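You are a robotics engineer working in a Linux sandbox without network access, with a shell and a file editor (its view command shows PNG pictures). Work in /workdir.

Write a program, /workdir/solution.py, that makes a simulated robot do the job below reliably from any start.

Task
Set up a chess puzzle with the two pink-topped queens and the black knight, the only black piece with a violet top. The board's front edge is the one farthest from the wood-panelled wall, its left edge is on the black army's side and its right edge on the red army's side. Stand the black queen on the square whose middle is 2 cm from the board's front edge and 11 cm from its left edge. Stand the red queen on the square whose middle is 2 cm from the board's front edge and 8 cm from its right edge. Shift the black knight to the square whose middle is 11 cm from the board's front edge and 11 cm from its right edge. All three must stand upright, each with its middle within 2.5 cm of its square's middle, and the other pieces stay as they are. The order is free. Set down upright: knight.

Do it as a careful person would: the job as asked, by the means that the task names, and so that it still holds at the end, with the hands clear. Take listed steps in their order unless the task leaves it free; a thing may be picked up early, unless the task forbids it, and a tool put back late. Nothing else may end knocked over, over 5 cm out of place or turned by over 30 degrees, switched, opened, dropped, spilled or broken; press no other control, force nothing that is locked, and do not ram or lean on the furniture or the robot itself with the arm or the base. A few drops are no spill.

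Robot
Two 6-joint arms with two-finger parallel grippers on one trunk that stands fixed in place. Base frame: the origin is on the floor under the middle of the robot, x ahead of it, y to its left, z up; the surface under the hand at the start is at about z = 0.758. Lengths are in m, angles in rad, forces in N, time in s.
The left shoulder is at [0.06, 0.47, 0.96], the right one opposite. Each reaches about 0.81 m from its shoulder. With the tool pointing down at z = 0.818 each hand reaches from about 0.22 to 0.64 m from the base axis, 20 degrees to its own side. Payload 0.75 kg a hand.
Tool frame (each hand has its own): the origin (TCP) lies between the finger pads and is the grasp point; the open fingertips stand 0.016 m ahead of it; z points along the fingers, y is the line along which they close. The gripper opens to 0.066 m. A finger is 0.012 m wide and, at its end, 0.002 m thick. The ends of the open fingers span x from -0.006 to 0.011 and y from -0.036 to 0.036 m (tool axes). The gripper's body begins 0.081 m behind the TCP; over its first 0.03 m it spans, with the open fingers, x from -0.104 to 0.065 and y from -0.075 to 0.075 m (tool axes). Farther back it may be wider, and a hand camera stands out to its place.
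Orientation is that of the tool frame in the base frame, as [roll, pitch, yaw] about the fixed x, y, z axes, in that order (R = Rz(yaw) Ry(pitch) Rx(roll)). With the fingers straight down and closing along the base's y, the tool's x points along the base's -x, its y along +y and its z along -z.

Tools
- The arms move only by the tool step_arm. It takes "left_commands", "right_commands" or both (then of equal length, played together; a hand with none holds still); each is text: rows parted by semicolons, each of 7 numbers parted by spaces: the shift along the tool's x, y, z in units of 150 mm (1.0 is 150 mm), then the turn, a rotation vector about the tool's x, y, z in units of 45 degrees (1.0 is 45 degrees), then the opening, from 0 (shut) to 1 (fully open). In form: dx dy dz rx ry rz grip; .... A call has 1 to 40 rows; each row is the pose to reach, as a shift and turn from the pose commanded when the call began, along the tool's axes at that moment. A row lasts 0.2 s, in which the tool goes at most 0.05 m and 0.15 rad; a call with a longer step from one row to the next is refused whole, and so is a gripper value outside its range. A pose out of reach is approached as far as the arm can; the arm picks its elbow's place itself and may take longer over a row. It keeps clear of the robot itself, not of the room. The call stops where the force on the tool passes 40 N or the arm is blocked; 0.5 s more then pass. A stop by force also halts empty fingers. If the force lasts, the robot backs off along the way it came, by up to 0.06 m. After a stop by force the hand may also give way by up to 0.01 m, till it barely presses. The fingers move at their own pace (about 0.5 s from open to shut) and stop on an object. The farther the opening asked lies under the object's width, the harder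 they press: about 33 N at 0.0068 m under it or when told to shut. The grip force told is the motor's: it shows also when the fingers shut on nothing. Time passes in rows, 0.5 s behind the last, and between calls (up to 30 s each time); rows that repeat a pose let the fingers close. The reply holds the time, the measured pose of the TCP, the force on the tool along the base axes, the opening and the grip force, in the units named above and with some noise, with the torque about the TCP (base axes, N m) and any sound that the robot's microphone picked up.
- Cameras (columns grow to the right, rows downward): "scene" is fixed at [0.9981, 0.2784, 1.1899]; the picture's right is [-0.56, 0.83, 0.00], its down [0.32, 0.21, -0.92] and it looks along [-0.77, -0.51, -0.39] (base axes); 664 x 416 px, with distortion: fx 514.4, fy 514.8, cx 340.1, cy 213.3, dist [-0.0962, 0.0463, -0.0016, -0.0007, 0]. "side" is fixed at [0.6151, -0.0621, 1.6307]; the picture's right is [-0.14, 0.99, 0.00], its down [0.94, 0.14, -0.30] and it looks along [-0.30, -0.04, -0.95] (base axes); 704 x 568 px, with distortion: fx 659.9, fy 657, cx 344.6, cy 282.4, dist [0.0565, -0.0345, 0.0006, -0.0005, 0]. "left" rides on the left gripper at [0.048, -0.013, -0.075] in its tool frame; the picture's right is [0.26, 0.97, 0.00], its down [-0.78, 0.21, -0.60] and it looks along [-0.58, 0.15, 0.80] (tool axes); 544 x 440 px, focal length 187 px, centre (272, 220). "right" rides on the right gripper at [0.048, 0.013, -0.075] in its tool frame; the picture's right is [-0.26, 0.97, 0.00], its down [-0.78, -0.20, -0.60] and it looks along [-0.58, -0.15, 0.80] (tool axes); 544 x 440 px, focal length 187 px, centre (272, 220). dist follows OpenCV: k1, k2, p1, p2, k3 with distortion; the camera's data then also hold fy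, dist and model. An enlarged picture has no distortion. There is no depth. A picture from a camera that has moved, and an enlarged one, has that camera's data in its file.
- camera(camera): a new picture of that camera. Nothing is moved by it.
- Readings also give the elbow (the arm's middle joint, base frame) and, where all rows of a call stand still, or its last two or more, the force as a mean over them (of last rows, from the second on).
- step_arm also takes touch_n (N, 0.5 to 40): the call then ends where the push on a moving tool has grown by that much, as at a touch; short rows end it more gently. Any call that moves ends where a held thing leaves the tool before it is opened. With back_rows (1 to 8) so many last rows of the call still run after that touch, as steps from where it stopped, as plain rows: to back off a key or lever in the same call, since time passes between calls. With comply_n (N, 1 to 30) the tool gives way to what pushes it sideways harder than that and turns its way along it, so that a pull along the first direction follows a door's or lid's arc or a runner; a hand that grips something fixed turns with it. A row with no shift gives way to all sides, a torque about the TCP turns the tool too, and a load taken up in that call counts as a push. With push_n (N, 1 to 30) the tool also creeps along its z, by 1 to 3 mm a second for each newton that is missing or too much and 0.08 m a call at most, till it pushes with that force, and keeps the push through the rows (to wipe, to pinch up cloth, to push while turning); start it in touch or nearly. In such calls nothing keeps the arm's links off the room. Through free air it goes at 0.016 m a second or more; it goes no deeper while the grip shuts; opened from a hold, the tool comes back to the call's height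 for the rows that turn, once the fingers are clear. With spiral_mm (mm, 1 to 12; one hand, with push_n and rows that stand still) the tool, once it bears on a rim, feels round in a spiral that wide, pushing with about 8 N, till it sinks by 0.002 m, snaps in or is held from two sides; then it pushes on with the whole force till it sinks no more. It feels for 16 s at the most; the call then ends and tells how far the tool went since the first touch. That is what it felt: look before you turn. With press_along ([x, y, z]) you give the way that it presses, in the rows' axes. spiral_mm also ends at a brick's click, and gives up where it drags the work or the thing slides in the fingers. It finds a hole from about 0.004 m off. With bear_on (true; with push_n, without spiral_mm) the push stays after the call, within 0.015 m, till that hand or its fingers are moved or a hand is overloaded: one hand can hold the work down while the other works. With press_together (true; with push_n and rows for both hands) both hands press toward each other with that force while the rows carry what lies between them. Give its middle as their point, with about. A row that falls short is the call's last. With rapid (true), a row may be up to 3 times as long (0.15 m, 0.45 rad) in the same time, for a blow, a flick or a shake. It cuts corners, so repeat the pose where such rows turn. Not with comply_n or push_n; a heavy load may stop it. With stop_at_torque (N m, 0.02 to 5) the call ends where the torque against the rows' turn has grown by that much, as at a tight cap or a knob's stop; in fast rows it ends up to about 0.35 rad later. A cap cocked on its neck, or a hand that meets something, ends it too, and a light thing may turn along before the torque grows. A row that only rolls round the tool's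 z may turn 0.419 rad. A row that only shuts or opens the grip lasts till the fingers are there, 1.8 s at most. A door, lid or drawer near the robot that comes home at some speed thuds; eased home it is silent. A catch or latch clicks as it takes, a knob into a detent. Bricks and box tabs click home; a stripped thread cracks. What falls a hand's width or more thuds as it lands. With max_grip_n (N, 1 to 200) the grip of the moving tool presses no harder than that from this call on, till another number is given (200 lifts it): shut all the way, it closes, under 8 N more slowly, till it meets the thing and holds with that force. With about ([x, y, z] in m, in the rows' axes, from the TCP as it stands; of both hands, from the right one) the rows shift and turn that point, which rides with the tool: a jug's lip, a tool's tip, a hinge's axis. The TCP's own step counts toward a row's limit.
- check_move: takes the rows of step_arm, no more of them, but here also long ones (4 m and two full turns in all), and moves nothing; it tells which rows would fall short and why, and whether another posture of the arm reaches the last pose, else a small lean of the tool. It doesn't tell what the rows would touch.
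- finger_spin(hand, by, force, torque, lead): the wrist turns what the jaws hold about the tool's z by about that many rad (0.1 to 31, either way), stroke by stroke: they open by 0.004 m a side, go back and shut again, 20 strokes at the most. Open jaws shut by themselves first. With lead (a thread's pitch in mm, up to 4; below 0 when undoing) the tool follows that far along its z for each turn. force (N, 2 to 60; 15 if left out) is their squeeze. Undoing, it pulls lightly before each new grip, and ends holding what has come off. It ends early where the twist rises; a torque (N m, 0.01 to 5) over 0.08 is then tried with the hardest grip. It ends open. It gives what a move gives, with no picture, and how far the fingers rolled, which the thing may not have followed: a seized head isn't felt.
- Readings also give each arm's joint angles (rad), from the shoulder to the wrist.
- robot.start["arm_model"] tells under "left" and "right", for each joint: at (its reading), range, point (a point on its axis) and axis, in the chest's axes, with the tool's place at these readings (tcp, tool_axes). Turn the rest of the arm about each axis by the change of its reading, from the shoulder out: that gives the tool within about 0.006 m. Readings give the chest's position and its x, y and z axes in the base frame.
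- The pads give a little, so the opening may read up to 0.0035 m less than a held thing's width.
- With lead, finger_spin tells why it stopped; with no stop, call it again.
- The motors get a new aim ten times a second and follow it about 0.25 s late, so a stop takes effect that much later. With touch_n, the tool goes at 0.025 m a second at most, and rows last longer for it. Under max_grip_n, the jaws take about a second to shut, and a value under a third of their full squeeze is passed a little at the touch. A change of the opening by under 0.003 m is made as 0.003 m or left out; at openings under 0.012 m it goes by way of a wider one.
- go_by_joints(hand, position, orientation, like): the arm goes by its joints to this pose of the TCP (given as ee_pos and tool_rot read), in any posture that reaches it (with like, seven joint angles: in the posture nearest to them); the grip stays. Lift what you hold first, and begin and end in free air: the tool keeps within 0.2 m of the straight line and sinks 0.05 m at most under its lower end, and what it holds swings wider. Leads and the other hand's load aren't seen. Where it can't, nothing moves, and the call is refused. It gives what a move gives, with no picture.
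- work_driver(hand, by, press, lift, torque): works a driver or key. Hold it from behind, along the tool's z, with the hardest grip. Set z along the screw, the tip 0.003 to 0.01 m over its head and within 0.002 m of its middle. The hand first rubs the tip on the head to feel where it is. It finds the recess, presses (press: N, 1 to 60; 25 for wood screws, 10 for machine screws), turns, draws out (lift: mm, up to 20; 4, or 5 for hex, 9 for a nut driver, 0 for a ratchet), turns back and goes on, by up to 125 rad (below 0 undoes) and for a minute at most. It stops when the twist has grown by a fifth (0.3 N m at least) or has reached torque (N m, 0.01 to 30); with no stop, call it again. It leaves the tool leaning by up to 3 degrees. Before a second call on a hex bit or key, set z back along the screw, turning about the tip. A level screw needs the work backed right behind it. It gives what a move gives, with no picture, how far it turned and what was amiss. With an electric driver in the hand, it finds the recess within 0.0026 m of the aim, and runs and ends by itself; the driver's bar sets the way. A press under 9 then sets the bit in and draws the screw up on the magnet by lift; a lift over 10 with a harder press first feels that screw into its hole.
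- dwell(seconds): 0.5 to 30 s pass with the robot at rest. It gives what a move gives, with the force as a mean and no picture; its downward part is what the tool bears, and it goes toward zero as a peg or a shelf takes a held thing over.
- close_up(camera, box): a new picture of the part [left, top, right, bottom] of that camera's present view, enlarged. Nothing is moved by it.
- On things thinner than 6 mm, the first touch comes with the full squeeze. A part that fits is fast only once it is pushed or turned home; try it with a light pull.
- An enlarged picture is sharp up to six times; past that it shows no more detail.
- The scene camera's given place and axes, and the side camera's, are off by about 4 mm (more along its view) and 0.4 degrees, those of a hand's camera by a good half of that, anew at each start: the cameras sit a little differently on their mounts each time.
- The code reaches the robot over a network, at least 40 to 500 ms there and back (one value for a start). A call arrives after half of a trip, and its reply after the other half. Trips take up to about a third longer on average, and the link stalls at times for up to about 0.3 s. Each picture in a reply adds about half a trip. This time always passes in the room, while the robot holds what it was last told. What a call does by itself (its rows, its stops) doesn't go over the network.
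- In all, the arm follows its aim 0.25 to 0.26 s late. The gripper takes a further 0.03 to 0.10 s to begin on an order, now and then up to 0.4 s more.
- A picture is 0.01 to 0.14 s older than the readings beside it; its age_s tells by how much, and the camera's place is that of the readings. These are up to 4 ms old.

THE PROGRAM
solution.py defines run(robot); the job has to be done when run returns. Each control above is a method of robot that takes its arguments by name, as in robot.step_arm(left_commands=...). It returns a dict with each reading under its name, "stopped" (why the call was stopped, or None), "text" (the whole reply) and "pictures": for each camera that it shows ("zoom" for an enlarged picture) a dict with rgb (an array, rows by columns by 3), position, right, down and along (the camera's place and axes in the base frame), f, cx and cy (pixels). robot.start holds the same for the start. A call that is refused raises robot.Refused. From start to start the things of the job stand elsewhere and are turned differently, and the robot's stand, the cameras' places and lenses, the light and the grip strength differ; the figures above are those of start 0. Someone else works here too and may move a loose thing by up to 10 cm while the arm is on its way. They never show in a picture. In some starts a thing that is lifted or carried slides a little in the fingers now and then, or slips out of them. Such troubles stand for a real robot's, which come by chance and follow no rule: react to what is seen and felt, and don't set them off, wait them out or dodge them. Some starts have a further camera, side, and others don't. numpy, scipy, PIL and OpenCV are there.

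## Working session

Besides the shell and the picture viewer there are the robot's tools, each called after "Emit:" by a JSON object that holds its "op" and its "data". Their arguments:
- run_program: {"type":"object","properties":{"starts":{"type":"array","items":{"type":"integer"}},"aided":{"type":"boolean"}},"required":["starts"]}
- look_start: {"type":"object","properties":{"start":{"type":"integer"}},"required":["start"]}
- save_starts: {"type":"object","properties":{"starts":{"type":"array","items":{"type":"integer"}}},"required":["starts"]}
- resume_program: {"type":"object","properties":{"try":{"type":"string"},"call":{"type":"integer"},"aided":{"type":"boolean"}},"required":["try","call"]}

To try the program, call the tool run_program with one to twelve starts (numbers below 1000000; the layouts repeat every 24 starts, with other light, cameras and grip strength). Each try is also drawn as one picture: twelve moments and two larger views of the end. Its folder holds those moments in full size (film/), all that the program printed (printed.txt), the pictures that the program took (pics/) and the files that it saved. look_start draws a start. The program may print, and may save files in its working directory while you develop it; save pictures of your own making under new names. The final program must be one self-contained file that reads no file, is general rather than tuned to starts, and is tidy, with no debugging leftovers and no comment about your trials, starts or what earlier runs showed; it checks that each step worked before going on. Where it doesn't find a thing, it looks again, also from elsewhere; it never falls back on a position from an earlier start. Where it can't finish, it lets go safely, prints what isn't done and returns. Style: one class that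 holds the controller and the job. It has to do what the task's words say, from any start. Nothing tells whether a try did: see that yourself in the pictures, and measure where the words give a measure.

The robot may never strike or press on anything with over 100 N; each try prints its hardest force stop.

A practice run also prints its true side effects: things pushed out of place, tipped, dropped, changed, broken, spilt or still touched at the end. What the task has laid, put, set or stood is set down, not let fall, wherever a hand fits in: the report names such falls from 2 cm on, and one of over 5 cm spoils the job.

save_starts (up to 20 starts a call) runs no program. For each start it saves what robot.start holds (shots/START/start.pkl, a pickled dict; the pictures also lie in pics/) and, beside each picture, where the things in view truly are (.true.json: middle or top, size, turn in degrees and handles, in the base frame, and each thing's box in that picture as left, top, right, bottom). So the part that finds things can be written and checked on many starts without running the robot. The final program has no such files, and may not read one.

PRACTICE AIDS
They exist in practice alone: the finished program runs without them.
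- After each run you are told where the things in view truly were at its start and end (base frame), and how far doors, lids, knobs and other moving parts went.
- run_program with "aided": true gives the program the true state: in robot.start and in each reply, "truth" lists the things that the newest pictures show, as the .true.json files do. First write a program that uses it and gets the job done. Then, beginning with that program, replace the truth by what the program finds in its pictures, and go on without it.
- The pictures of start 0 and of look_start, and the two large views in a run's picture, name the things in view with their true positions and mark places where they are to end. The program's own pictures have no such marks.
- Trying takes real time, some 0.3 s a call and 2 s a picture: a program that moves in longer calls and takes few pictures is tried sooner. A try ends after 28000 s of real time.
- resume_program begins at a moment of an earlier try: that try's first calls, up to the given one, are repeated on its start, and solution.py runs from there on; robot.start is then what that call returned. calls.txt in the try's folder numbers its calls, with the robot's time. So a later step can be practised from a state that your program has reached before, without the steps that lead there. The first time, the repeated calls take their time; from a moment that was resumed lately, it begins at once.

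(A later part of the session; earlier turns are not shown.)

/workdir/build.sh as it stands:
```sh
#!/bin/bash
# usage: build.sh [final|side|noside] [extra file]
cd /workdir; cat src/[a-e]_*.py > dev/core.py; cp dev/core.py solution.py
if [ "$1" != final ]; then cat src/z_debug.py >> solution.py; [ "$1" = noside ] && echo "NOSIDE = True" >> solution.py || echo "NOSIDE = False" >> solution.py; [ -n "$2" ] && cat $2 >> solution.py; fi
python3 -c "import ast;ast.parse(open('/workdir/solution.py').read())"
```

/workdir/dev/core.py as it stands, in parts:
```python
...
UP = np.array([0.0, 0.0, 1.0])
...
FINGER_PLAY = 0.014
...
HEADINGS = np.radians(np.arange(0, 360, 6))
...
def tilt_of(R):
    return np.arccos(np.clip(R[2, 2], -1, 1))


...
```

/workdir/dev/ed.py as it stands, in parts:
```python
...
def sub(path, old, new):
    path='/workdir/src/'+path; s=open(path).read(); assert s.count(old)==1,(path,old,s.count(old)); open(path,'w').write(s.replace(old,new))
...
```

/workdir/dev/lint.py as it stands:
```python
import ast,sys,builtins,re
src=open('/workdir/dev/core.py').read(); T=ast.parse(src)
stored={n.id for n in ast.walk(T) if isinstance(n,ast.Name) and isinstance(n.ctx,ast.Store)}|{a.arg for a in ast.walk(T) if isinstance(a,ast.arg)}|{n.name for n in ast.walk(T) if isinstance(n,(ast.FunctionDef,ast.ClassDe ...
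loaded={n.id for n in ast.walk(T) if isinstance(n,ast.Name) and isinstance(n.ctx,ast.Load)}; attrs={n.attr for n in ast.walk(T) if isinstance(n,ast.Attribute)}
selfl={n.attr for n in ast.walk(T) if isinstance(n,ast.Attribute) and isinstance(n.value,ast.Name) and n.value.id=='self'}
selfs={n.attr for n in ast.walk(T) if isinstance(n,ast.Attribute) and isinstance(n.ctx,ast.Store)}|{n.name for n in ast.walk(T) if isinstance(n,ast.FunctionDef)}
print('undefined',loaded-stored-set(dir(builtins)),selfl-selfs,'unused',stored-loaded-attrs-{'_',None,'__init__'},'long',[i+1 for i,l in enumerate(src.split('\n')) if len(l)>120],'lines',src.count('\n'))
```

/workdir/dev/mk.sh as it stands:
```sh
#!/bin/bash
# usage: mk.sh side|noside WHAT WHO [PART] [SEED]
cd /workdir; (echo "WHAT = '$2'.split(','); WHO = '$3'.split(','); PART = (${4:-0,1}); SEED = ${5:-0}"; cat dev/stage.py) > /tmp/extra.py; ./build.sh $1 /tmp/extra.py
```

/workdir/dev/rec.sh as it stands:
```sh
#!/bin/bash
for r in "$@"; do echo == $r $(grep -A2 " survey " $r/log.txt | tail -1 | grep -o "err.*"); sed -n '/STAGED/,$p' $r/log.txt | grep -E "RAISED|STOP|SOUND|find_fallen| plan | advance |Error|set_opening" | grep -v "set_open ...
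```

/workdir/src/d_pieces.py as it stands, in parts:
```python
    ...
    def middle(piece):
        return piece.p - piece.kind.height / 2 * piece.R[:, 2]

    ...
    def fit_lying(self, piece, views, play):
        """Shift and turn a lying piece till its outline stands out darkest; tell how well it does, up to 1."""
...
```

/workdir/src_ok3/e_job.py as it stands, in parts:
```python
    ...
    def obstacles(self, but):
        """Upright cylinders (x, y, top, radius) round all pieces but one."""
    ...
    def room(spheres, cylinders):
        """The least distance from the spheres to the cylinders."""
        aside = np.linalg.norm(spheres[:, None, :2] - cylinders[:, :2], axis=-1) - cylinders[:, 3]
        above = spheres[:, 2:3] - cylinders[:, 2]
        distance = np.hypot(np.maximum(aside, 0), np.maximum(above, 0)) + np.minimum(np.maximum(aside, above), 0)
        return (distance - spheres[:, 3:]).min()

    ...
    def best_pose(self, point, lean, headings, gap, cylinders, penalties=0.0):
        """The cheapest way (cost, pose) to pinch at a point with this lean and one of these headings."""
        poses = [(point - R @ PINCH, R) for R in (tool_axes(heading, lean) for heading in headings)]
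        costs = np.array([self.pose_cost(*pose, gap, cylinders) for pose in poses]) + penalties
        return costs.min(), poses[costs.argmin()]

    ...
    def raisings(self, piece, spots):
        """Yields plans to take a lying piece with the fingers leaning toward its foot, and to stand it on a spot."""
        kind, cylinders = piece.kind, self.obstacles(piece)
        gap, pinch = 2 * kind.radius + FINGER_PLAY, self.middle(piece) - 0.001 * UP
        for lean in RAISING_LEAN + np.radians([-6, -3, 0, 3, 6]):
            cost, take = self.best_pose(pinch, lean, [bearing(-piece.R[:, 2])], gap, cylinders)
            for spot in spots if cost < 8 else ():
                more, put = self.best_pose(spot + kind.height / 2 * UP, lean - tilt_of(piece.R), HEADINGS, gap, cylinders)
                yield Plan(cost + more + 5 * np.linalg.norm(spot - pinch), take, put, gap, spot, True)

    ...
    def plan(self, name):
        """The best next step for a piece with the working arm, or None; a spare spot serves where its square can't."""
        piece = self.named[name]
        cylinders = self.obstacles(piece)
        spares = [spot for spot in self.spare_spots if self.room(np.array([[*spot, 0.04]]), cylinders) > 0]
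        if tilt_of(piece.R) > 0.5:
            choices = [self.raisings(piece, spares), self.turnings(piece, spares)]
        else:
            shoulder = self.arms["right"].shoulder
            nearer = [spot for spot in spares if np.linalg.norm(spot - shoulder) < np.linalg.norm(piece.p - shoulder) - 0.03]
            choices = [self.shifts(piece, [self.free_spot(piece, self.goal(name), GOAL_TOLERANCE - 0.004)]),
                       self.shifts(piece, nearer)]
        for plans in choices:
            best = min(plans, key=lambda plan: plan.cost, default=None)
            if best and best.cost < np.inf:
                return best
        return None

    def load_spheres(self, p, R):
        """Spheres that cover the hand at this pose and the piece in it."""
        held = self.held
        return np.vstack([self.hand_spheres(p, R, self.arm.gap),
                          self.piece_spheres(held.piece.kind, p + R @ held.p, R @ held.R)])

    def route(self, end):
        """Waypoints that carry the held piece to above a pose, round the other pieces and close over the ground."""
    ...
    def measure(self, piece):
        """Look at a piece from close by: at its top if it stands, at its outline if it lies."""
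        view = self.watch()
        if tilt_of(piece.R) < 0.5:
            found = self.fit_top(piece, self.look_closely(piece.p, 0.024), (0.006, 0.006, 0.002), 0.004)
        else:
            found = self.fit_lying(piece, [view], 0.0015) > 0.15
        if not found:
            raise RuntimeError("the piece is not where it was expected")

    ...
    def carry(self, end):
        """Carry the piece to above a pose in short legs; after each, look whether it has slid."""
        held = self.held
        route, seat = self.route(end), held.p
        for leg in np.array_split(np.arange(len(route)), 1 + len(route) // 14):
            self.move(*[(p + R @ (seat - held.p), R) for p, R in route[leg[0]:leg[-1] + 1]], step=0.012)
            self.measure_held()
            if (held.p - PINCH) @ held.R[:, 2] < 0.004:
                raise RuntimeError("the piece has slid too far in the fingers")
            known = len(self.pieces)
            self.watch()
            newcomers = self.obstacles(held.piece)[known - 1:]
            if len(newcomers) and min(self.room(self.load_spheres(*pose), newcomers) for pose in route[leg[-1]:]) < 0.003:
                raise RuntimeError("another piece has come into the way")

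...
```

```bash
cd /workdir && cat > /tmp/e.py <<'EOF'
import sys; sys.path.insert(0,'/workdir/dev')
from ed import *
sub('e_job.py','self.fit_lying(piece, [view], 0.0015) > 0.15','self.fit_lying(piece, [view], 0.0015) > 0.06')
sub('e_job.py','''                more, put = self.best_pose(spot + kind.height / 2 * UP, lean - tilt_of(piece.R), HEADINGS, gap, cylinders)
''','''                more, put = self.best_pose(spot + height, lean - tilt_of(piece.R), HEADINGS, gap, cylinders)
''')
sub('e_job.py','''        gap, pinch = 2 * kind.radius + FINGER_PLAY, self.middle(piece) - 0.001 * UP
''','''        pinch, height = self.middle(piece) - 0.001 * UP, kind.height / 2 * UP
        gap = 2 * kind.radius + FINGER_PLAY
''')
sub('e_job.py','''            nearer = [spot for spot in spares if np.linalg.norm(spot - shoulder) < np.linalg.norm(piece.p - shoulder) - 0.03]
''','''            limit = np.linalg.norm(piece.p - shoulder) - 0.03
            nearer = [spot for spot in spares if np.linalg.norm(spot - shoulder) < limit]
''')
sub('e_job.py','''            newcomers = self.obstacles(held.piece)[known - 1:]
            if len(newcomers) and min(self.room(self.load_spheres(*pose), newcomers) for pose in route[leg[-1]:]) < 0.003:
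''','''            newcomers, ahead = self.obstacles(held.piece)[known - 1:], route[leg[-1]:]
            if len(newcomers) and min(self.room(self.load_spheres(*pose), newcomers) for pose in ahead) < 0.003:
''')
EOF
python3 /tmp/e.py && dev/mk.sh side far,moved "black queen,red queen" && python3 dev/lint.py
```

```text
undefined set() set() unused set() long [] lines 1481
```

Emit:
{"op": "run_program", "data": {"starts": [1,3,5,8], "aided": true}}

```text
start 1: the program ran to its end; ended at 289 s after 197 calls; force stops 0; side effects: none; picture: runs/019_start1/film.png
truly, at the start (base frame, m): chess knight middle [0.603, -0.182, 0.798], turned -123.0 degrees; chess square e5 top [0.58, -0.249, 0.778], turned -135.0 degrees; chess queen middle [0.486, 0.008, 0.763], turned -58.0 degrees; chess square h4 top [0.541, -0.165, 0.778], turned -135.0 degrees; chess queen middle [0.386, -0.068, 0.763], turned -52.0 degrees; chess square h6 top [0.501, -0.209, 0.778], turned -135.0 degrees; chess rook middle [0.461, -0.252, 0.795], turned -136.0 degrees; chess knight middle [0.48, -0.272, 0.798], turned -105.0 degrees; chess pawn middle [0.483, -0.229, 0.793], turned -143.0 degrees; chess pawn middle [0.5, -0.247, 0.793], turned 175.0 degrees; chess bishop middle [0.5, -0.288, 0.798], turned -49.0 degrees; chess king middle [0.519, -0.308, 0.803], turned -93.0 degrees; chess pawn middle [0.52, -0.266, 0.793], turned -80.0 degrees; chess bishop middle [0.56, -0.349, 0.798], turned -77.0 degrees; chess pawn middle [0.583, -0.288, 0.793], turned -141.0 degrees; chess board middle [0.558, -0.292, 0.769], turned -135.0 degrees
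truly, at the end (base frame, m): chess knight middle [0.582, -0.249, 0.798], turned -84.0 degrees; chess square e5 top [0.58, -0.249, 0.778], turned -135.0 degrees; chess queen middle [0.542, -0.163, 0.801], turned -47.0 degrees; chess square h4 top [0.541, -0.165, 0.778], turned -135.0 degrees; chess queen middle [0.503, -0.208, 0.801], turned -66.0 degrees; chess square h6 top [0.501, -0.209, 0.778], turned -135.0 degrees; chess rook middle [0.461, -0.252, 0.795], turned -136.0 degrees; chess knight middle [0.48, -0.272, 0.798], turned -105.0 degrees; chess pawn middle [0.483, -0.229, 0.793], turned -143.0 degrees; chess bishop middle [0.5, -0.288, 0.798], turned -49.0 degrees; chess pawn middle [0.5, -0.247, 0.793], turned 175.0 degrees; chess king middle [0.519, -0.308, 0.803], turned -93.0 degrees; chess pawn middle [0.52, -0.266, 0.793], turned -80.0 degrees; chess bishop middle [0.56, -0.349, 0.798], turned -77.0 degrees; chess board middle [0.558, -0.292, 0.769], turned -135.0 degrees; chess pawn middle [0.583, -0.288, 0.793], turned -141.0 degrees
truly, parts that move: chess board half turns from 0 (shut) to 180 (open) degrees: 0 at the start, 0 to 0 on the way, -0 at the end
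STAGE moved black queen
  to [-172. -283.  -38.] from [ -99. -261.    8.]
With the black queen: the piece is not where it was expected. Looking again.

start 3: the program ran to its end; ended at 296 s after 196 calls; force stops 0; side effects: none; picture: runs/019_start3/film.png
truly, at the start (base frame, m): chess knight middle [0.603, -0.182, 0.798], turned -123.0 degrees; chess square e5 top [0.58, -0.249, 0.778], turned -135.0 degrees; chess queen middle [0.45, 0.015, 0.763], turned -177.0 degrees; chess square h4 top [0.541, -0.166, 0.778], turned -135.0 degrees; chess queen middle [0.393, -0.064, 0.763], turned 151.0 degrees; chess square h6 top [0.501, -0.209, 0.778], turned -135.0 degrees; chess rook middle [0.461, -0.252, 0.795], turned -136.0 degrees; chess knight middle [0.48, -0.272, 0.798], turned -105.0 degrees; chess bishop middle [0.5, -0.288, 0.798], turned -49.0 degrees; chess pawn middle [0.483, -0.23, 0.793], turned -143.0 degrees; chess pawn middle [0.5, -0.247, 0.793], turned 175.0 degrees; chess king middle [0.519, -0.308, 0.803], turned -93.0 degrees; chess pawn middle [0.52, -0.267, 0.793], turned -80.0 degrees; chess bishop middle [0.56, -0.349, 0.798], turned -77.0 degrees; chess board middle [0.558, -0.293, 0.769], turned -135.0 degrees; chess pawn middle [0.583, -0.288, 0.793], turned -141.0 degrees
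truly, at the end (base frame, m): chess knight middle [0.58, -0.249, 0.798], turned -84.0 degrees; chess square e5 top [0.58, -0.249, 0.778], turned -135.0 degrees; chess queen middle [0.541, -0.164, 0.801], turned 90.0 degrees; chess square h4 top [0.541, -0.166, 0.778], turned -135.0 degrees; chess queen middle [0.503, -0.207, 0.801], turned -120.0 degrees; chess square h6 top [0.501, -0.209, 0.778], turned -135.0 degrees; chess rook middle [0.461, -0.252, 0.795], turned -136.0 degrees; chess knight middle [0.48, -0.272, 0.798], turned -105.0 degrees; chess pawn middle [0.483, -0.23, 0.793], turned -143.0 degrees; chess bishop middle [0.5, -0.288, 0.798], turned -49.0 degrees; chess pawn middle [0.5, -0.247, 0.793], turned 175.0 degrees; chess king middle [0.519, -0.308, 0.803], turned -93.0 degrees; chess pawn middle [0.52, -0.267, 0.793], turned -80.0 degrees; chess bishop middle [0.56, -0.349, 0.798], turned -77.0 degrees; chess board middle [0.558, -0.293, 0.769], turned -135.0 degrees; chess pawn middle [0.583, -0.288, 0.793], turned -141.0 degrees
truly, parts that move: chess board half turns from 0 (shut) to 180 (open) degrees: 0 at the start, 0 to 0 on the way, -0 at the end
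STAGE moved red queen
  to [ -54. -255.  -38.] from [  17. -277.    8.]
With the red queen: the piece is not where it was expected. Looking again.

start 5: the program ran to its end; ended at 309 s after 211 calls; force stops 0; side effects: none; picture: runs/019_start5/film.png
truly, at the start (base frame, m): chess knight middle [0.671, -0.13, 0.798], turned 29.0 degrees; chess square e5 top [0.651, -0.178, 0.778], turned -135.0 degrees; chess queen middle [0.54, 0.059, 0.763], turned 178.0 degrees; chess square h4 top [0.612, -0.095, 0.778], turned -135.0 degrees; chess queen middle [0.43, -0.037, 0.763], turned 65.0 degrees; chess square h6 top [0.572, -0.138, 0.778], turned -135.0 degrees; chess rook middle [0.532, -0.181, 0.795], turned -136.0 degrees; chess knight middle [0.551, -0.202, 0.798], turned -105.0 degrees; chess pawn middle [0.554, -0.159, 0.793], turned -143.0 degrees; chess bishop middle [0.571, -0.217, 0.798], turned -49.0 degrees; chess pawn middle [0.57, -0.176, 0.793], turned 175.0 degrees; chess king middle [0.589, -0.237, 0.803], turned -93.0 degrees; chess pawn middle [0.591, -0.196, 0.793], turned -80.0 degrees; chess bishop middle [0.63, -0.279, 0.798], turned -77.0 degrees; chess board middle [0.628, -0.222, 0.769], turned -135.0 degrees; chess pawn middle [0.653, -0.218, 0.793], turned -141.0 degrees
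truly, at the end (base frame, m): chess knight middle [0.651, -0.176, 0.798], turned -18.0 degrees; chess square e5 top [0.651, -0.178, 0.778], turned -135.0 degrees; chess queen middle [0.612, -0.094, 0.801], turned 156.0 degrees; chess square h4 top [0.612, -0.095, 0.778], turned -135.0 degrees; chess queen middle [0.574, -0.136, 0.801], turned 121.0 degrees; chess square h6 top [0.572, -0.138, 0.778], turned -135.0 degrees; chess rook middle [0.532, -0.181, 0.795], turned -136.0 degrees; chess knight middle [0.551, -0.202, 0.798], turned -105.0 degrees; chess bishop middle [0.571, -0.217, 0.798], turned -49.0 degrees; chess pawn middle [0.554, -0.159, 0.793], turned -143.0 degrees; chess king middle [0.589, -0.237, 0.803], turned -93.0 degrees; chess pawn middle [0.57, -0.176, 0.793], turned 175.0 degrees
truly, parts that move: chess board half turns from 0 (shut) to 180 (open) degrees: 0 at the start, 0 to 0 on the way, 0 at the end
STAGE far red queen
  to [ -20. -229.  -38.] from [  72. -269.    8.]
With the red queen: the piece is not where it was expected. Looking again.

start 8: the program ran to its end; ended at 332 s after 197 calls; force stops 0; side effects: none; picture: runs/019_start8/film.png
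truly, at the start (base frame, m): chess knight middle [0.603, -0.182, 0.798], turned -123.0 degrees; chess square e5 top [0.58, -0.249, 0.778], turned -135.0 degrees; chess queen middle [0.458, -0.013, 0.763], turned 45.0 degrees; chess square h4 top [0.541, -0.166, 0.778], turned -135.0 degrees; chess queen middle [0.373, -0.079, 0.763], turned 38.0 degrees; chess square h6 top [0.501, -0.209, 0.778], turned -135.0 degrees; chess knight middle [0.48, -0.272, 0.798], turned -105.0 degrees; chess king middle [0.519, -0.308, 0.803], turned -93.0 degrees; chess bishop middle [0.5, -0.288, 0.798], turned -49.0 degrees; chess rook middle [0.461, -0.252, 0.795], turned -136.0 degrees; chess pawn middle [0.5, -0.247, 0.793], turned 175.0 degrees; chess pawn middle [0.483, -0.23, 0.793], turned -143.0 degrees; chess pawn middle [0.52, -0.267, 0.793], turned -80.0 degrees; chess bishop middle [0.56, -0.349, 0.798], turned -77.0 degrees; chess knight middle [0.582, -0.369, 0.798], turned -77.0 degrees; chess pawn middle [0.58, -0.327, 0.793], turned -65.0 degrees
truly, at the end (base frame, m): chess knight middle [0.582, -0.249, 0.798], turned -85.0 degrees; chess square e5 top [0.58, -0.249, 0.778], turned -135.0 degrees; chess queen middle [0.54, -0.164, 0.801], turned 30.0 degrees; chess square h4 top [0.541, -0.166, 0.778], turned -135.0 degrees; chess queen middle [0.503, -0.206, 0.801], turned 54.0 degrees; chess square h6 top [0.501, -0.209, 0.778], turned -135.0 degrees; chess rook middle [0.461, -0.252, 0.795], turned -136.0 degrees; chess knight middle [0.48, -0.272, 0.798], turned -105.0 degrees; chess pawn middle [0.483, -0.23, 0.793], turned -143.0 degrees; chess bishop middle [0.5, -0.288, 0.798], turned -49.0 degrees; chess pawn middle [0.5, -0.247, 0.793], turned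 175.0 degrees; chess king middle [0.519, -0.308, 0.803], turned -93.0 degrees; chess pawn middle [0.52, -0.267, 0.793], turned -80.0 degrees; chess bishop middle [0.56, -0.349, 0.798], turned -77.0 degrees; chess board middle [0.558, -0.293, 0.769], turned -135.0 degrees; chess pawn middle [0.583, -0.288, 0.793], turned -141.0 degrees
truly, parts that move: chess board half turns from 0 (shut) to 180 (open) degrees: 0 at the start, 0 to 0 on the way, -0 at the end
STAGE moved black queen
  to [-136. -255.  -38.] from [ -65. -266.    8.]
With the black queen: the piece is not where it was expected. Looking again.
```

```bash
cd /workdir && dev/mk.sh noside far "black queen"
```

```text
(no output)
```

Emit:
{"op": "run_program", "data": {"starts": [1,5,9], "aided": true}}

```text
start 1: the program ran to its end; ended at 323 s after 212 calls; force stops 2, the hardest at 40 N; side effects: none; picture: runs/020_start1/film.png
truly, at the start (base frame, m): chess knight middle [0.603, -0.182, 0.798], turned -123.0 degrees; chess square e5 top [0.58, -0.249, 0.778], turned -135.0 degrees; chess queen middle [0.486, 0.008, 0.763], turned -58.0 degrees; chess square h4 top [0.541, -0.165, 0.778], turned -135.0 degrees; chess queen middle [0.386, -0.068, 0.763], turned -52.0 degrees; chess square h6 top [0.501, -0.209, 0.778], turned -135.0 degrees; chess rook middle [0.461, -0.252, 0.795], turned -136.0 degrees; chess knight middle [0.48, -0.272, 0.798], turned -105.0 degrees; chess pawn middle [0.483, -0.229, 0.793], turned -143.0 degrees; chess pawn middle [0.5, -0.247, 0.793], turned 175.0 degrees; chess bishop middle [0.5, -0.288, 0.798], turned -49.0 degrees; chess king middle [0.519, -0.308, 0.803], turned -93.0 degrees; chess pawn middle [0.52, -0.266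, 0.793], turned -80.0 degrees; chess bishop middle [0.56, -0.349, 0.798], turned -77.0 degrees; chess pawn middle [0.583, -0.288, 0.793], turned -141.0 degrees; chess board middle [0.558, -0.292, 0.769], turned -135.0 degrees
truly, at the end (base frame, m): chess knight middle [0.581, -0.249, 0.798], turned -84.0 degrees; chess square e5 top [0.58, -0.249, 0.778], turned -135.0 degrees; chess queen middle [0.545, -0.164, 0.801], turned -84.0 degrees; chess square h4 top [0.541, -0.165, 0.778], turned -135.0 degrees; chess queen middle [0.504, -0.207, 0.801], turned -65.0 degrees; chess square h6 top [0.501, -0.209, 0.778], turned -135.0 degrees; chess rook middle [0.461, -0.252, 0.795], turned -136.0 degrees; chess knight middle [0.48, -0.272, 0.798], turned -105.0 degrees; chess pawn middle [0.483, -0.229, 0.793], turned -143.0 degrees; chess bishop middle [0.5, -0.288, 0.798], turned -49.0 degrees; chess pawn middle [0.5, -0.247, 0.793], turned 175.0 degrees; chess king middle [0.519, -0.308, 0.803], turned -93.0 degrees; chess pawn middle [0.52, -0.266, 0.793], turned -80.0 degrees; chess bishop middle [0.56, -0.349, 0.798], turned -77.0 degrees; chess board middle [0.558, -0.292, 0.769], turned -135.0 degrees; chess pawn middle [0.583, -0.288, 0.793], turned -141.0 degrees
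truly, parts that move: chess board half turns from 0 (shut) to 180 (open) degrees: 0 at the start, 0 to 0 on the way, -0 at the end
STAGE far black queen
  to [-193. -293.  -38.] from [ -98. -261.    8.]
With the black queen: the piece is not where it was expected. Looking again.

start 5: the program ran to its end; ended at 431 s after 271 calls; force stops 0; side effects: none; picture: runs/020_start5/film.png
truly, at the start (base frame, m): chess knight middle [0.671, -0.13, 0.798], turned 29.0 degrees; chess square e5 top [0.651, -0.178, 0.778], turned -135.0 degrees; chess queen middle [0.54, 0.059, 0.763], turned 178.0 degrees; chess square h4 top [0.612, -0.095, 0.778], turned -135.0 degrees; chess queen middle [0.43, -0.037, 0.763], turned 65.0 degrees; chess square h6 top [0.572, -0.138, 0.778], turned -135.0 degrees; chess rook middle [0.532, -0.181, 0.795], turned -136.0 degrees; chess knight middle [0.551, -0.202, 0.798], turned -105.0 degrees; chess pawn middle [0.554, -0.159, 0.793], turned -143.0 degrees; chess bishop middle [0.571, -0.217, 0.798], turned -49.0 degrees; chess pawn middle [0.57, -0.176, 0.793], turned 175.0 degrees; chess king middle [0.589, -0.237, 0.803], turned -93.0 degrees; chess pawn middle [0.591, -0.196, 0.793], turned -80.0 degrees; chess bishop middle [0.63, -0.279, 0.798], turned -77.0 degrees; chess board middle [0.628, -0.222, 0.769], turned -135.0 degrees; chess pawn middle [0.653, -0.218, 0.793], turned -141.0 degrees
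truly, at the end (base frame, m): chess knight middle [0.653, -0.176, 0.798], turned -24.0 degrees; chess square e5 top [0.651, -0.178, 0.778], turned -135.0 degrees; chess queen middle [0.611, -0.094, 0.801], turned -151.0 degrees; chess square h4 top [0.612, -0.095, 0.778], turned -135.0 degrees; chess queen middle [0.572, -0.137, 0.801], turned 60.0 degrees; chess square h6 top [0.572, -0.138, 0.778], turned -135.0 degrees; chess rook middle [0.532, -0.181, 0.795], turned -136.0 degrees; chess knight middle [0.551, -0.202, 0.798], turned -105.0 degrees; chess bishop middle [0.571, -0.217, 0.798], turned -49.0 degrees; chess pawn middle [0.554, -0.159, 0.793], turned -143.0 degrees; chess king middle [0.589, -0.237, 0.803], turned -93.0 degrees; chess pawn middle [0.57, -0.176, 0.793], turned 175.0 degrees
truly, parts that move: chess board half turns from 0 (shut) to 180 (open) degrees: 0 at the start, 0 to 0 on the way, -0 at the end
STAGE far black queen
  to [-171. -245.  -38.] from [ -73. -259.    8.]
With the black queen: the piece is not where it was expected. Looking again.

start 9: the program ran to its end; ended at 440 s after 272 calls; force stops 0; side effects: none; picture: runs/020_start9/film.png
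truly, at the start (base frame, m): chess knight middle [0.639, -0.147, 0.798], turned -123.0 degrees; chess square e5 top [0.615, -0.213, 0.778], turned -135.0 degrees; chess queen middle [0.534, 0.021, 0.763], turned 172.0 degrees; chess square h4 top [0.577, -0.13, 0.778], turned -135.0 degrees; chess queen middle [0.395, -0.09, 0.763], turned 87.0 degrees; chess square h6 top [0.536, -0.174, 0.778], turned -135.0 degrees; chess king middle [0.554, -0.273, 0.803], turned -93.0 degrees; chess bishop middle [0.535, -0.253, 0.798], turned -49.0 degrees; chess bishop middle [0.595, -0.314, 0.798], turned -77.0 degrees; chess knight middle [0.516, -0.237, 0.798], turned -105.0 degrees; chess knight middle [0.618, -0.334, 0.798], turned -77.0 degrees; chess rook middle [0.497, -0.217, 0.795], turned -136.0 degrees; chess rook middle [0.635, -0.352, 0.795], turned -49.0 degrees; chess pawn middle [0.556, -0.231, 0.793], turned -80.0 degrees; chess pawn middle [0.616, -0.291, 0.793], turned -65.0 degrees; chess pawn middle [0.535, -0.212, 0.793], turned 175.0 degrees
truly, at the end (base frame, m): chess knight middle [0.618, -0.213, 0.798], turned -92.0 degrees; chess square e5 top [0.615, -0.213, 0.778], turned -135.0 degrees; chess queen middle [0.575, -0.129, 0.801], turned 157.0 degrees; chess square h4 top [0.577, -0.13, 0.778], turned -135.0 degrees; chess queen middle [0.538, -0.172, 0.801], turned 114.0 degrees; chess square h6 top [0.536, -0.174, 0.778], turned -135.0 degrees; chess rook middle [0.497, -0.217, 0.795], turned -136.0 degrees; chess knight middle [0.516, -0.237, 0.798], turned -105.0 degrees; chess pawn middle [0.519, -0.194, 0.793], turned -143.0 degrees; chess bishop middle [0.535, -0.253, 0.798], turned -49.0 degrees; chess pawn middle [0.535, -0.212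, 0.793], turned 175.0 degrees; chess king middle [0.554, -0.273, 0.803], turned -93.0 degrees; chess pawn middle [0.556, -0.231, 0.793], turned -80.0 degrees; chess bishop middle [0.595, -0.314, 0.798], turned -77.0 degrees
truly, parts that move: chess board half turns from 0 (shut) to 180 (open) degrees: 0 at the start, 0 to 0 on the way, -0 at the end
STAGE far black queen
  to [-192. -240.  -38.] from [ -92. -236.    8.]
With the black queen: the piece is not where it was expected. Looking again.
```

```bash
cd /workdir && for s in 1 5 9; do N=12 dev/rec.sh runs/020_start$s; done; grep -B3 -A4 STOP runs/020_start1/log.txt | cut -c1-200
```

```text
== runs/020_start1 err [-8.6 2.6 4. ] true tilt 0
69 plan  take [ 591.3 -180.9  813.9] hd 50 lean 27 str 532 put [ 570.6 -248.1  813.9] hd 90 lean 27 str 540 cost 3.0 gap 36 (1.5s)
72 plan  take [ 591.4 -181.   813.7] hd 51 lean 27 str 533 put [ 570.6 -248.1  813.9] hd 90 lean 27 str 541 cost 3.1 gap 36 (1.5s)
81 set_opening  gap 18.9 
95 advance  black knight (4.0s)
95 plan  take [476.7   9.  781.7] hd 66 lean 21 str 571 put [ 530.6 -162.6  819.7] hd 36 lean 21 str 501 cost 0.3 gap 36 (1.2s)
98 advance RAISED the piece is not where it was expected
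119 plan  take [516.4  94.  791.9] hd 45 lean 45 str 588 put [ 525.3 -160.9  829.9] hd -6 lean 45 str 462 cost 7.8 gap 36 
122 plan  take [517.   94.1 792.7] hd 45 lean 45 str 589 put [ 525.3 -160.9  829.9] hd -6 lean 45 str 462 cost 7.8 gap 36 
131 set_opening  gap 19.2 
   STOP 135 stopped in row 4 (right hand): the force on the tool passed its limit at 40 N (the readings are from after the stop); the commanded pose i
   STOP 138 stopped in row 4 (right hand): the force on the tool passed its limit at 40 N (the readings are from after the stop); the commanded pose i
160 advance  black queen (2.4s)
== runs/020_start5 err [ 0.7 2.4 -0.5] true tilt 0
69 plan  take [ 668.2 -130.8  808.5] hd 29 lean 39 str 568 put [ 646.9 -172.2  808.5] hd -24 lean 39 str 583 cost 2.8 gap 36 
72 plan  take [ 668.2 -131.1  808.6] hd 30 lean 39 str 568 put [ 646.9 -172.2  808.5] hd -24 lean 39 str 583 cost 2.8 gap 36 
82 set_opening  gap 18.5 
99 advance  black knight (2.1s)
99 plan  take [537.1  56.4 775.8] hd 54 lean 42 str 576 put [607.6 -94.2 813.8] hd 30 lean 42 str 529 cost 1.3 gap 36 
102 advance RAISED the piece is not where it was expected
123 plan  None 
124 plan  take [617.9 122.3 777. ] hd -28 lean 27 str 567 put [536.6  47.6 777. ] hd -42 lean 27 str 546 cost 0.4 gap 36 (3.4s)
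140 plan  take [617.9 122.3 777. ] hd -28 lean 27 str 569 put [536.6  47.6 777. ] hd -42 lean 27 str 548 cost 0.4 gap 36 (3.6s)
143 plan  take [617.9 122.2 776.9] hd -28 lean 27 str 569 put [536.6  47.6 777. ] hd -42 lean 27 str 548 cost 0.5 gap 36 (3.5s)
152 set_opening  gap 17.3 
169 advance  black queen (14.1s)
== runs/020_start9 err [-0.4 -6.1 12. ] true tilt 0
69 plan  take [ 634.3 -154.9  821.8] hd 50 lean 30 str 566 put [ 613.9 -222.2  821.8] hd 84 lean 30 str 566 cost 2.9 gap 36 
72 plan  take [ 634.4 -155.   821.3] hd 51 lean 30 str 568 put [ 613.9 -222.2  821.8] hd 84 lean 30 str 567 cost 3.1 gap 36 
82 set_opening  gap 18.6 
96 advance  black knight (2.7s)
96 plan  take [531.   11.4 789.2] hd 53 lean 33 str 570 put [ 572.  -137.7  827.2] hd 36 lean 33 str 506 cost 0.7 gap 36 
99 advance RAISED the piece is not where it was expected
120 plan  None 
121 plan  take [599.6  89.2 789.5] hd -37 lean 27 str 570 put [499.7   3.9 789.5] hd -48 lean 27 str 550 cost 0.5 gap 36 (3.1s)
137 plan  take [599.6  89.2 789.5] hd -37 lean 27 str 566 put [499.7   3.9 789.5] hd -48 lean 27 str 546 cost 0.4 gap 36 (3.6s)
140 plan  take [599.9  88.6 789.7] hd -37 lean 27 str 566 put [499.7   3.9 789.5] hd -48 lean 27 str 546 cost 0.4 gap 36 (3.5s)
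150 set_opening  gap 17.5 
167 advance  black queen (13.9s)
134 fit_top  True mid [520.7  97.7 777.1] tilt 0.9 | err [-7.3  2.7  4.1] true tilt 1 
134 measure_held  [-4.2 -0.2  6.1] axis [-70.8  -0.4 -70.6] 
134 route  n 44 z [805.4 805.4 805.4 805.4 805.4 823.4 823.4 823.4 823.3 843.3 843.3] 
   STOP 135 stopped in row 4 (right hand): the force on the tool passed its limit at 40 N (the readings are from after the stop); the commanded pose is now the measured one
137 fit_top  True mid [520.7  93.5 782.3] tilt 1.1 | err [-7.3  2.5  4.3] true tilt 1 
137 measure_held  [-4.4 -0.2  6.4] axis [-70.6  -0.5 -70.8] 
   STOP 138 stopped in row 4 (right hand): the force on the tool passed its limit at 40 N (the readings are from after the stop); the commanded pose is now the measured one
140 fit_top  True mid [521.4  90.3 785.5] tilt 1.0 | err [-7.6  3.3  4.5] true tilt 1 
140 measure_held  [-4.4 -0.2  6.3] axis [-70.6  -0.5 -70.8] 
141 move  [515.9  33.8 805.4] hd 33 lean 45 str 548 err [ 0.2 -0.7 -3.6] gap 19.2 
142 fit_top  True mid [522.5  37.  777.3] tilt 0.6 | err [-7.5  3.   4.3] true tilt 1 
```

View /workdir/runs/020_start5/film.png

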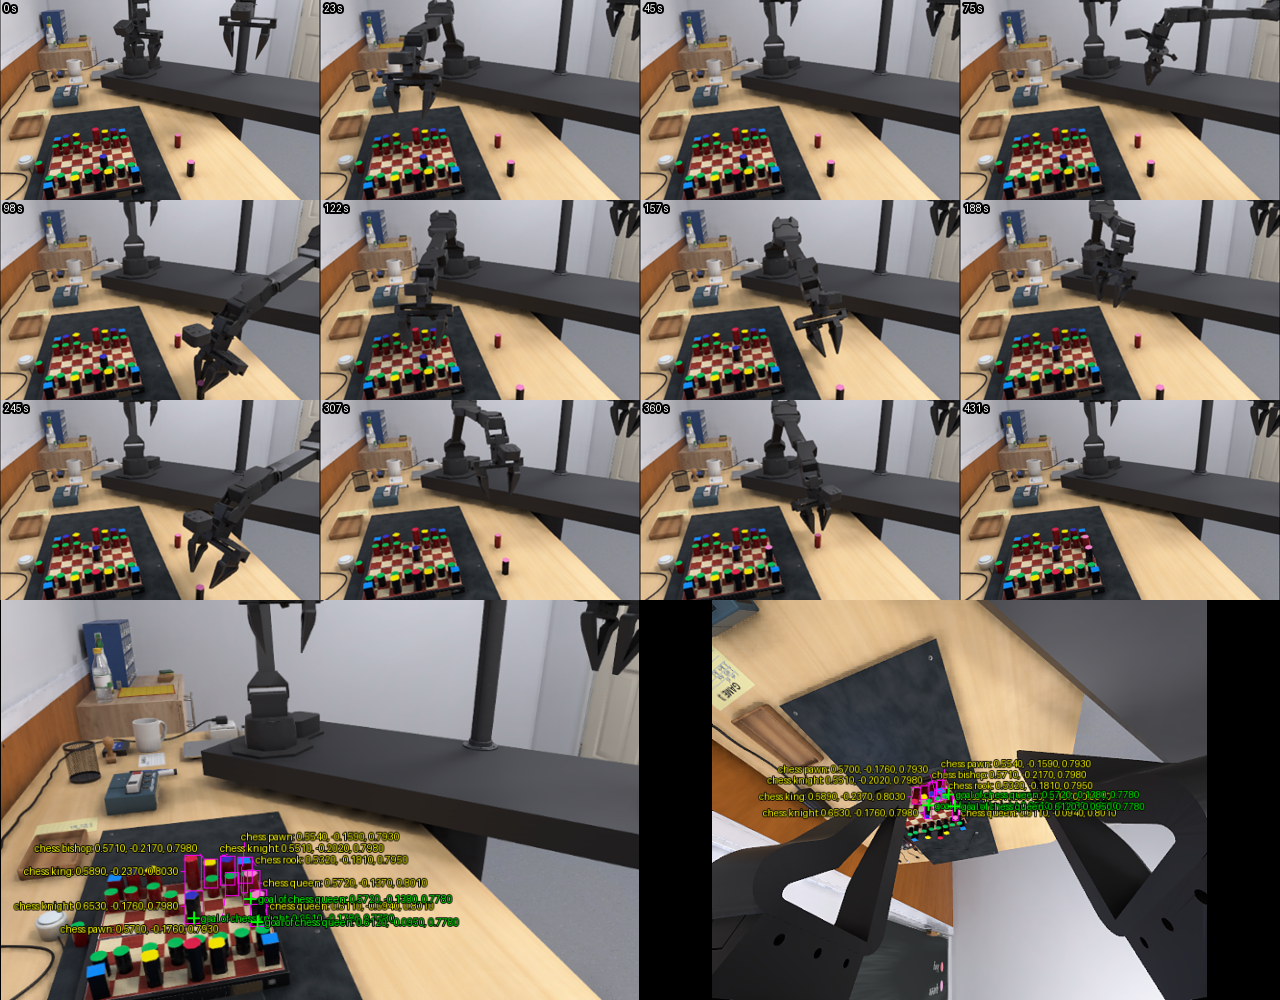

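```bash
cd /workdir && cp -r src src_ok4 && dev/mk.sh noside tip "black knight"
```

```text
(no output)
```

Emit:
{"op": "run_program", "data": {"starts": [2,4,6,7], "aided": true}}

```text
start 2: the program ran to its end; ended at 279 s after 176 calls; force stops 0; side effects: none; picture: runs/021_start2/film.png
truly, at the start (base frame, m): chess knight middle [0.603, -0.182, 0.798], turned -123.0 degrees; chess square e5 top [0.58, -0.249, 0.778], turned -135.0 degrees; chess queen middle [0.476, -0.037, 0.763], turned -54.0 degrees; chess square h4 top [0.541, -0.166, 0.778], turned -135.0 degrees; chess queen middle [0.38, -0.11, 0.763], turned 141.0 degrees; chess square h6 top [0.501, -0.209, 0.778], turned -135.0 degrees; chess rook middle [0.461, -0.252, 0.795], turned -136.0 degrees; chess knight middle [0.48, -0.272, 0.798], turned -105.0 degrees; chess bishop middle [0.5, -0.288, 0.798], turned -49.0 degrees; chess pawn middle [0.483, -0.23, 0.793], turned -143.0 degrees; chess pawn middle [0.5, -0.247, 0.793], turned 175.0 degrees; chess king middle [0.519, -0.308, 0.803], turned -93.0 degrees; chess pawn middle [0.52, -0.267, 0.793], turned -80.0 degrees; chess bishop middle [0.56, -0.349, 0.798], turned -77.0 degrees; chess board middle [0.558, -0.293, 0.769], turned -135.0 degrees; chess pawn middle [0.583, -0.288, 0.793], turned -141.0 degrees
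truly, at the end (base frame, m): chess knight middle [0.581, -0.249, 0.798], turned -66.0 degrees; chess square e5 top [0.58, -0.249, 0.778], turned -135.0 degrees; chess queen middle [0.543, -0.165, 0.801], turned -89.0 degrees; chess square h4 top [0.541, -0.166, 0.778], turned -135.0 degrees; chess queen middle [0.504, -0.207, 0.801], turned 174.0 degrees; chess square h6 top [0.501, -0.209, 0.778], turned -135.0 degrees; chess rook middle [0.461, -0.252, 0.795], turned -136.0 degrees; chess knight middle [0.48, -0.272, 0.798], turned -105.0 degrees; chess pawn middle [0.483, -0.23, 0.793], turned -143.0 degrees; chess bishop middle [0.5, -0.288, 0.798], turned -49.0 degrees; chess pawn middle [0.5, -0.247, 0.793], turned 175.0 degrees; chess king middle [0.519, -0.308, 0.803], turned -93.0 degrees; chess pawn middle [0.52, -0.267, 0.793], turned -80.0 degrees; chess bishop middle [0.56, -0.349, 0.798], turned -77.0 degrees; chess board middle [0.558, -0.293, 0.769], turned -135.0 degrees; chess pawn middle [0.583, -0.288, 0.793], turned -141.0 degrees
truly, parts that move: chess board half turns from 0 (shut) to 180 (open) degrees: 0 at the start, 0 to 0 on the way, -0 at the end
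STAGE tip black knight
  at [-44. -44.  44.] 1 13
With the black knight: the piece slipped out of the fingers. Looking again.

start 4: the program ran to its end; ended at 282 s after 181 calls; force stops 0; side effects: none; picture: runs/021_start4/film.png
truly, at the start (base frame, m): chess knight middle [0.639, -0.147, 0.798], turned -123.0 degrees; chess square e5 top [0.615, -0.213, 0.778], turned -135.0 degrees; chess queen middle [0.488, 0.042, 0.763], turned -160.0 degrees; chess square h4 top [0.577, -0.13, 0.778], turned -135.0 degrees; chess queen middle [0.365, -0.057, 0.763], turned -174.0 degrees; chess square h6 top [0.536, -0.174, 0.778], turned -135.0 degrees; chess rook middle [0.497, -0.217, 0.795], turned -136.0 degrees; chess knight middle [0.516, -0.237, 0.798], turned -105.0 degrees; chess bishop middle [0.535, -0.253, 0.798], turned -49.0 degrees; chess pawn middle [0.519, -0.194, 0.793], turned -143.0 degrees; chess king middle [0.554, -0.273, 0.803], turned -93.0 degrees; chess pawn middle [0.535, -0.212, 0.793], turned 175.0 degrees; chess pawn middle [0.556, -0.231, 0.793], turned -80.0 degrees; chess bishop middle [0.595, -0.314, 0.798], turned -77.0 degrees; chess pawn middle [0.616, -0.291, 0.793], turned -65.0 degrees; chess pawn middle [0.618, -0.253, 0.793], turned -141.0 degrees
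truly, at the end (base frame, m): chess knight middle [0.617, -0.213, 0.798], turned -66.0 degrees; chess square e5 top [0.615, -0.213, 0.778], turned -135.0 degrees; chess queen middle [0.576, -0.129, 0.801], turned 156.0 degrees; chess square h4 top [0.577, -0.13, 0.778], turned -135.0 degrees; chess queen middle [0.537, -0.172, 0.801], turned 173.0 degrees; chess square h6 top [0.536, -0.174, 0.778], turned -135.0 degrees; chess rook middle [0.497, -0.217, 0.795], turned -136.0 degrees; chess knight middle [0.516, -0.237, 0.798], turned -105.0 degrees; chess bishop middle [0.535, -0.253, 0.798], turned -49.0 degrees; chess pawn middle [0.519, -0.194, 0.793], turned -143.0 degrees; chess pawn middle [0.535, -0.212, 0.793], turned 175.0 degrees; chess king middle [0.554, -0.273, 0.803], turned -93.0 degrees; chess pawn middle [0.556, -0.231, 0.793], turned -80.0 degrees; chess bishop middle [0.595, -0.314, 0.798], turned -77.0 degrees
truly, parts that move: chess board half turns from 0 (shut) to 180 (open) degrees: 0 at the start, 0 to 0 on the way, -0 at the end
STAGE tip black knight
  at [-21. -33.  43.] 5 13
With the black knight: the piece slipped out of the fingers. Looking again.

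start 6: the program ran to its end; ended at 287 s after 182 calls; force stops 0; side effects: none; picture: runs/021_start6/film.png
truly, at the start (base frame, m): chess knight middle [0.595, -0.199, 0.798], turned 106.0 degrees; chess square e5 top [0.58, -0.249, 0.778], turned -135.0 degrees; chess queen middle [0.452, 0.004, 0.763], turned -38.0 degrees; chess square h4 top [0.541, -0.165, 0.778], turned -135.0 degrees; chess queen middle [0.386, -0.062, 0.763], turned -120.0 degrees; chess square h6 top [0.501, -0.209, 0.778], turned -135.0 degrees; chess rook middle [0.461, -0.252, 0.795], turned -136.0 degrees; chess knight middle [0.48, -0.272, 0.798], turned -105.0 degrees; chess pawn middle [0.483, -0.229, 0.793], turned -143.0 degrees; chess pawn middle [0.5, -0.247, 0.793], turned 175.0 degrees; chess bishop middle [0.5, -0.288, 0.798], turned -49.0 degrees; chess king middle [0.519, -0.308, 0.803], turned -93.0 degrees; chess pawn middle [0.52, -0.266, 0.793], turned -80.0 degrees; chess pawn middle [0.58, -0.128, 0.793], turned -97.0 degrees; chess rook middle [0.597, -0.104, 0.795], turned -135.0 degrees; chess pawn middle [0.599, -0.146, 0.793], turned 15.0 degrees
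truly, at the end (base frame, m): chess knight middle [0.581, -0.25, 0.798], turned -174.0 degrees; chess square e5 top [0.58, -0.249, 0.778], turned -135.0 degrees; chess queen middle [0.541, -0.165, 0.801], turned -30.0 degrees; chess square h4 top [0.541, -0.165, 0.778], turned -135.0 degrees; chess queen middle [0.503, -0.205, 0.801], turned -126.0 degrees; chess square h6 top [0.501, -0.209, 0.778], turned -135.0 degrees; chess rook middle [0.461, -0.252, 0.795], turned -136.0 degrees; chess knight middle [0.48, -0.272, 0.798], turned -105.0 degrees; chess pawn middle [0.483, -0.229, 0.793], turned -143.0 degrees; chess bishop middle [0.5, -0.288, 0.798], turned -49.0 degrees; chess pawn middle [0.5, -0.247, 0.793], turned 175.0 degrees; chess king middle [0.519, -0.308, 0.803], turned -93.0 degrees; chess pawn middle [0.52, -0.266, 0.793], turned -80.0 degrees; chess bishop middle [0.56, -0.349, 0.798], turned -77.0 degrees; chess board middle [0.558, -0.292, 0.769], turned -135.0 degrees; chess pawn middle [0.583, -0.288, 0.793], turned -141.0 degrees
truly, parts that move: chess board half turns from 0 (shut) to 180 (open) degrees: 0 at the start, 0 to 0 on the way, -0 at the end
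STAGE tip black knight
  at [-19. -31.  40.] 4 13
With the black knight: the piece slipped out of the fingers. Looking again.

start 7: the program ran to its end; ended at 596 s after 346 calls; force stops 0; side effects: none; picture: runs/021_start7/film.png
truly, at the start (base frame, m): chess knight middle [0.639, -0.147, 0.798], turned -123.0 degrees; chess square e5 top [0.615, -0.213, 0.778], turned -135.0 degrees; chess queen middle [0.483, 0.028, 0.763], turned -178.0 degrees; chess square h4 top [0.577, -0.13, 0.778], turned -135.0 degrees; chess queen middle [0.424, -0.03, 0.763], turned -42.0 degrees; chess square h6 top [0.536, -0.174, 0.778], turned -135.0 degrees; chess king middle [0.554, -0.273, 0.803], turned -93.0 degrees; chess bishop middle [0.535, -0.253, 0.798], turned -49.0 degrees; chess bishop middle [0.595, -0.314, 0.798], turned -77.0 degrees; chess knight middle [0.516, -0.237, 0.798], turned -105.0 degrees; chess knight middle [0.618, -0.334, 0.798], turned -77.0 degrees; chess rook middle [0.497, -0.217, 0.795], turned -136.0 degrees; chess pawn middle [0.556, -0.231, 0.793], turned -80.0 degrees; chess rook middle [0.635, -0.352, 0.795], turned -49.0 degrees; chess pawn middle [0.616, -0.291, 0.793], turned -65.0 degrees; chess pawn middle [0.535, -0.212, 0.793], turned 175.0 degrees
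truly, at the end (base frame, m): chess knight middle [0.615, -0.213, 0.798], turned 72.0 degrees; chess square e5 top [0.615, -0.213, 0.778], turned -135.0 degrees; chess queen middle [0.576, -0.13, 0.801], turned 157.0 degrees; chess square h4 top [0.577, -0.13, 0.778], turned -135.0 degrees; chess queen middle [0.539, -0.171, 0.801], turned -66.0 degrees; chess square h6 top [0.536, -0.174, 0.778], turned -135.0 degrees; chess rook middle [0.497, -0.217, 0.795], turned -136.0 degrees; chess knight middle [0.516, -0.237, 0.798], turned -105.0 degrees; chess bishop middle [0.535, -0.253, 0.798], turned -49.0 degrees; chess pawn middle [0.519, -0.194, 0.793], turned -143.0 degrees; chess pawn middle [0.535, -0.212, 0.793], turned 175.0 degrees; chess king middle [0.554, -0.273, 0.803], turned -93.0 degrees; chess pawn middle [0.556, -0.231, 0.793], turned -80.0 degrees; chess bishop middle [0.595, -0.314, 0.798], turned -77.0 degrees
truly, parts that move: chess board half turns from 0 (shut) to 180 (open) degrees: 0 at the start, 0 to 0 on the way, -0 at the end
STAGE tip black knight
  at [-37. -42.  43.] 2 13
With the black knight: the piece slipped out of the fingers. Looking again.
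With the black knight: the fingers did not close on the piece. Looking again.
```

```bash
cd /workdir && for s in 2 4 6; do N=5 dev/rec.sh runs/021_start$s; done; N=22 dev/rec.sh runs/021_start7
```

```text
== runs/021_start2 err [-3.3 -4.9 -3.6] true tilt 0
46 set_opening RAISED the piece slipped out of the fingers
46 advance RAISED the piece slipped out of the fingers
67 plan  take [ 596.7 -200.6  806.7] hd 23 lean 12 str 565 put [ 577.5 -251.7  806.7] hd 78 lean 12 str 545 cost 0.7 gap 36 (2.2s)
70 plan  take [ 596.7 -200.6  806.3] hd 22 lean 12 str 565 put [ 577.5 -251.7  806.7] hd 78 lean 12 str 545 cost 0.7 gap 36 (2.3s)
79 set_opening  gap 18.5 
== runs/021_start4 err [-6.1 -2.3 -4.5] true tilt 0
46 set_opening RAISED the piece slipped out of the fingers
46 advance RAISED the piece slipped out of the fingers
67 plan  take [ 635.3 -186.3  805.4] hd 32 lean 24 str 567 put [ 609.9 -218.1  805.4] hd 78 lean 24 str 567 cost 0.8 gap 36 (1.2s)
70 plan  take [ 635.2 -186.5  805.4] hd 31 lean 24 str 568 put [ 609.9 -218.1  805.4] hd 78 lean 24 str 567 cost 0.8 gap 36 (1.2s)
81 set_opening  gap 18.5 
== runs/021_start6 err [-5. -3.8 -2.5] true tilt 0
46 set_opening RAISED the piece slipped out of the fingers
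46 advance RAISED the piece slipped out of the fingers
67 plan  take [ 583.6 -216.4  807.6] hd 28 lean 6 str 566 put [ 575.2 -249.8  807.6] hd 78 lean 6 str 553 cost 0.2 gap 36 (3.0s)
70 plan  take [ 584.6 -216.   806.1] hd 30 lean 6 str 567 put [ 575.2 -249.8  807.6] hd 78 lean 6 str 553 cost 0.2 gap 36 (3.0s)
82 set_opening  gap 18.5 
== runs/021_start7 err [ 2.2 -3.2 2.3] true tilt 0
46 set_opening RAISED the piece slipped out of the fingers
46 advance RAISED the piece slipped out of the fingers
75 find_fallen  mid [ 611.2 -193.6  789.3] tilt 90.0 | err [ 3.2 -0.6  1.3] true tilt 90 axis [-37.7 -92.6   0. ] (1.3s)
75 plan  take [ 610.8 -194.5  800.2] hd 68 lean 18 str 577 put [ 398.  -101.1  763.2] hd -24 lean 18 str 489 cost 3.2 gap 36 (1.7s)
77 plan  take [ 610.6 -193.3  800.2] hd 66 lean 18 str 576 put [ 398.  -101.1  763.2] hd -24 lean 18 str 489 cost 3.2 gap 36 (1.6s)
84 set_opening  gap 0.0 
84 advance RAISED the fingers did not close on the piece
113 find_fallen  mid [ 691.5 -238.9  789.3] tilt 90.0 | err [ 1.5 -1.9  1.3] true tilt 90 axis [-69.2 -72.1   0. ] (1.2s)
113 plan  take [ 689.  -241.5  799.7] hd 46 lean 30 str 586 put [ 395.6 -100.   762.7] hd -24 lean 30 str 484 cost 5.2 gap 36 
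115 plan  take [ 689.4 -241.3  799.7] hd 47 lean 30 str 587 put [ 395.6 -100.   762.7] hd -24 lean 30 str 483 cost 5.3 gap 36 
121 set_opening  gap 19.3 
145 advance  black knight (3.0s)
172 find_fallen  mid [ 395.5 -103.1  751.3] tilt 90.0 | err [ 2.5 -1.1  1.3] true tilt 90 axis [-93.5  35.3   0. ] 
172 plan  take [ 388.9 -100.6  761.1] hd -21 lean 47 str 472 put [390.3 -95.2 769.6] hd -216 lean -43 str 513 cost 1.4 gap 36 
174 plan  take [388.3 -99.7 761.1] hd -20 lean 47 str 472 put [390.3 -95.2 769.6] hd -216 lean -43 str 513 cost 1.4 gap 36 
182 set_opening  gap 19.3 
205 advance  black knight (2.8s)
224 plan  take [395.4 -99.4 774.6] hd 53 lean 18 str 444 put [ 617.1 -215.6  812.6] hd 72 lean 18 str 579 cost 0.8 gap 36 (2.5s)
227 plan  take [396.5 -98.9 772.8] hd 53 lean 18 str 446 put [ 617.1 -215.6  812.6] hd 72 lean 18 str 579 cost 0.8 gap 36 (2.5s)
237 set_opening  gap 18.5 
260 advance  black knight (7.1s)
260 plan  take [483.6  22.1 779.8] hd 66 lean 27 str 569 put [ 576.  -133.   817.8] hd 36 lean 27 str 532 cost 0.5 gap 36 (1.0s)
```

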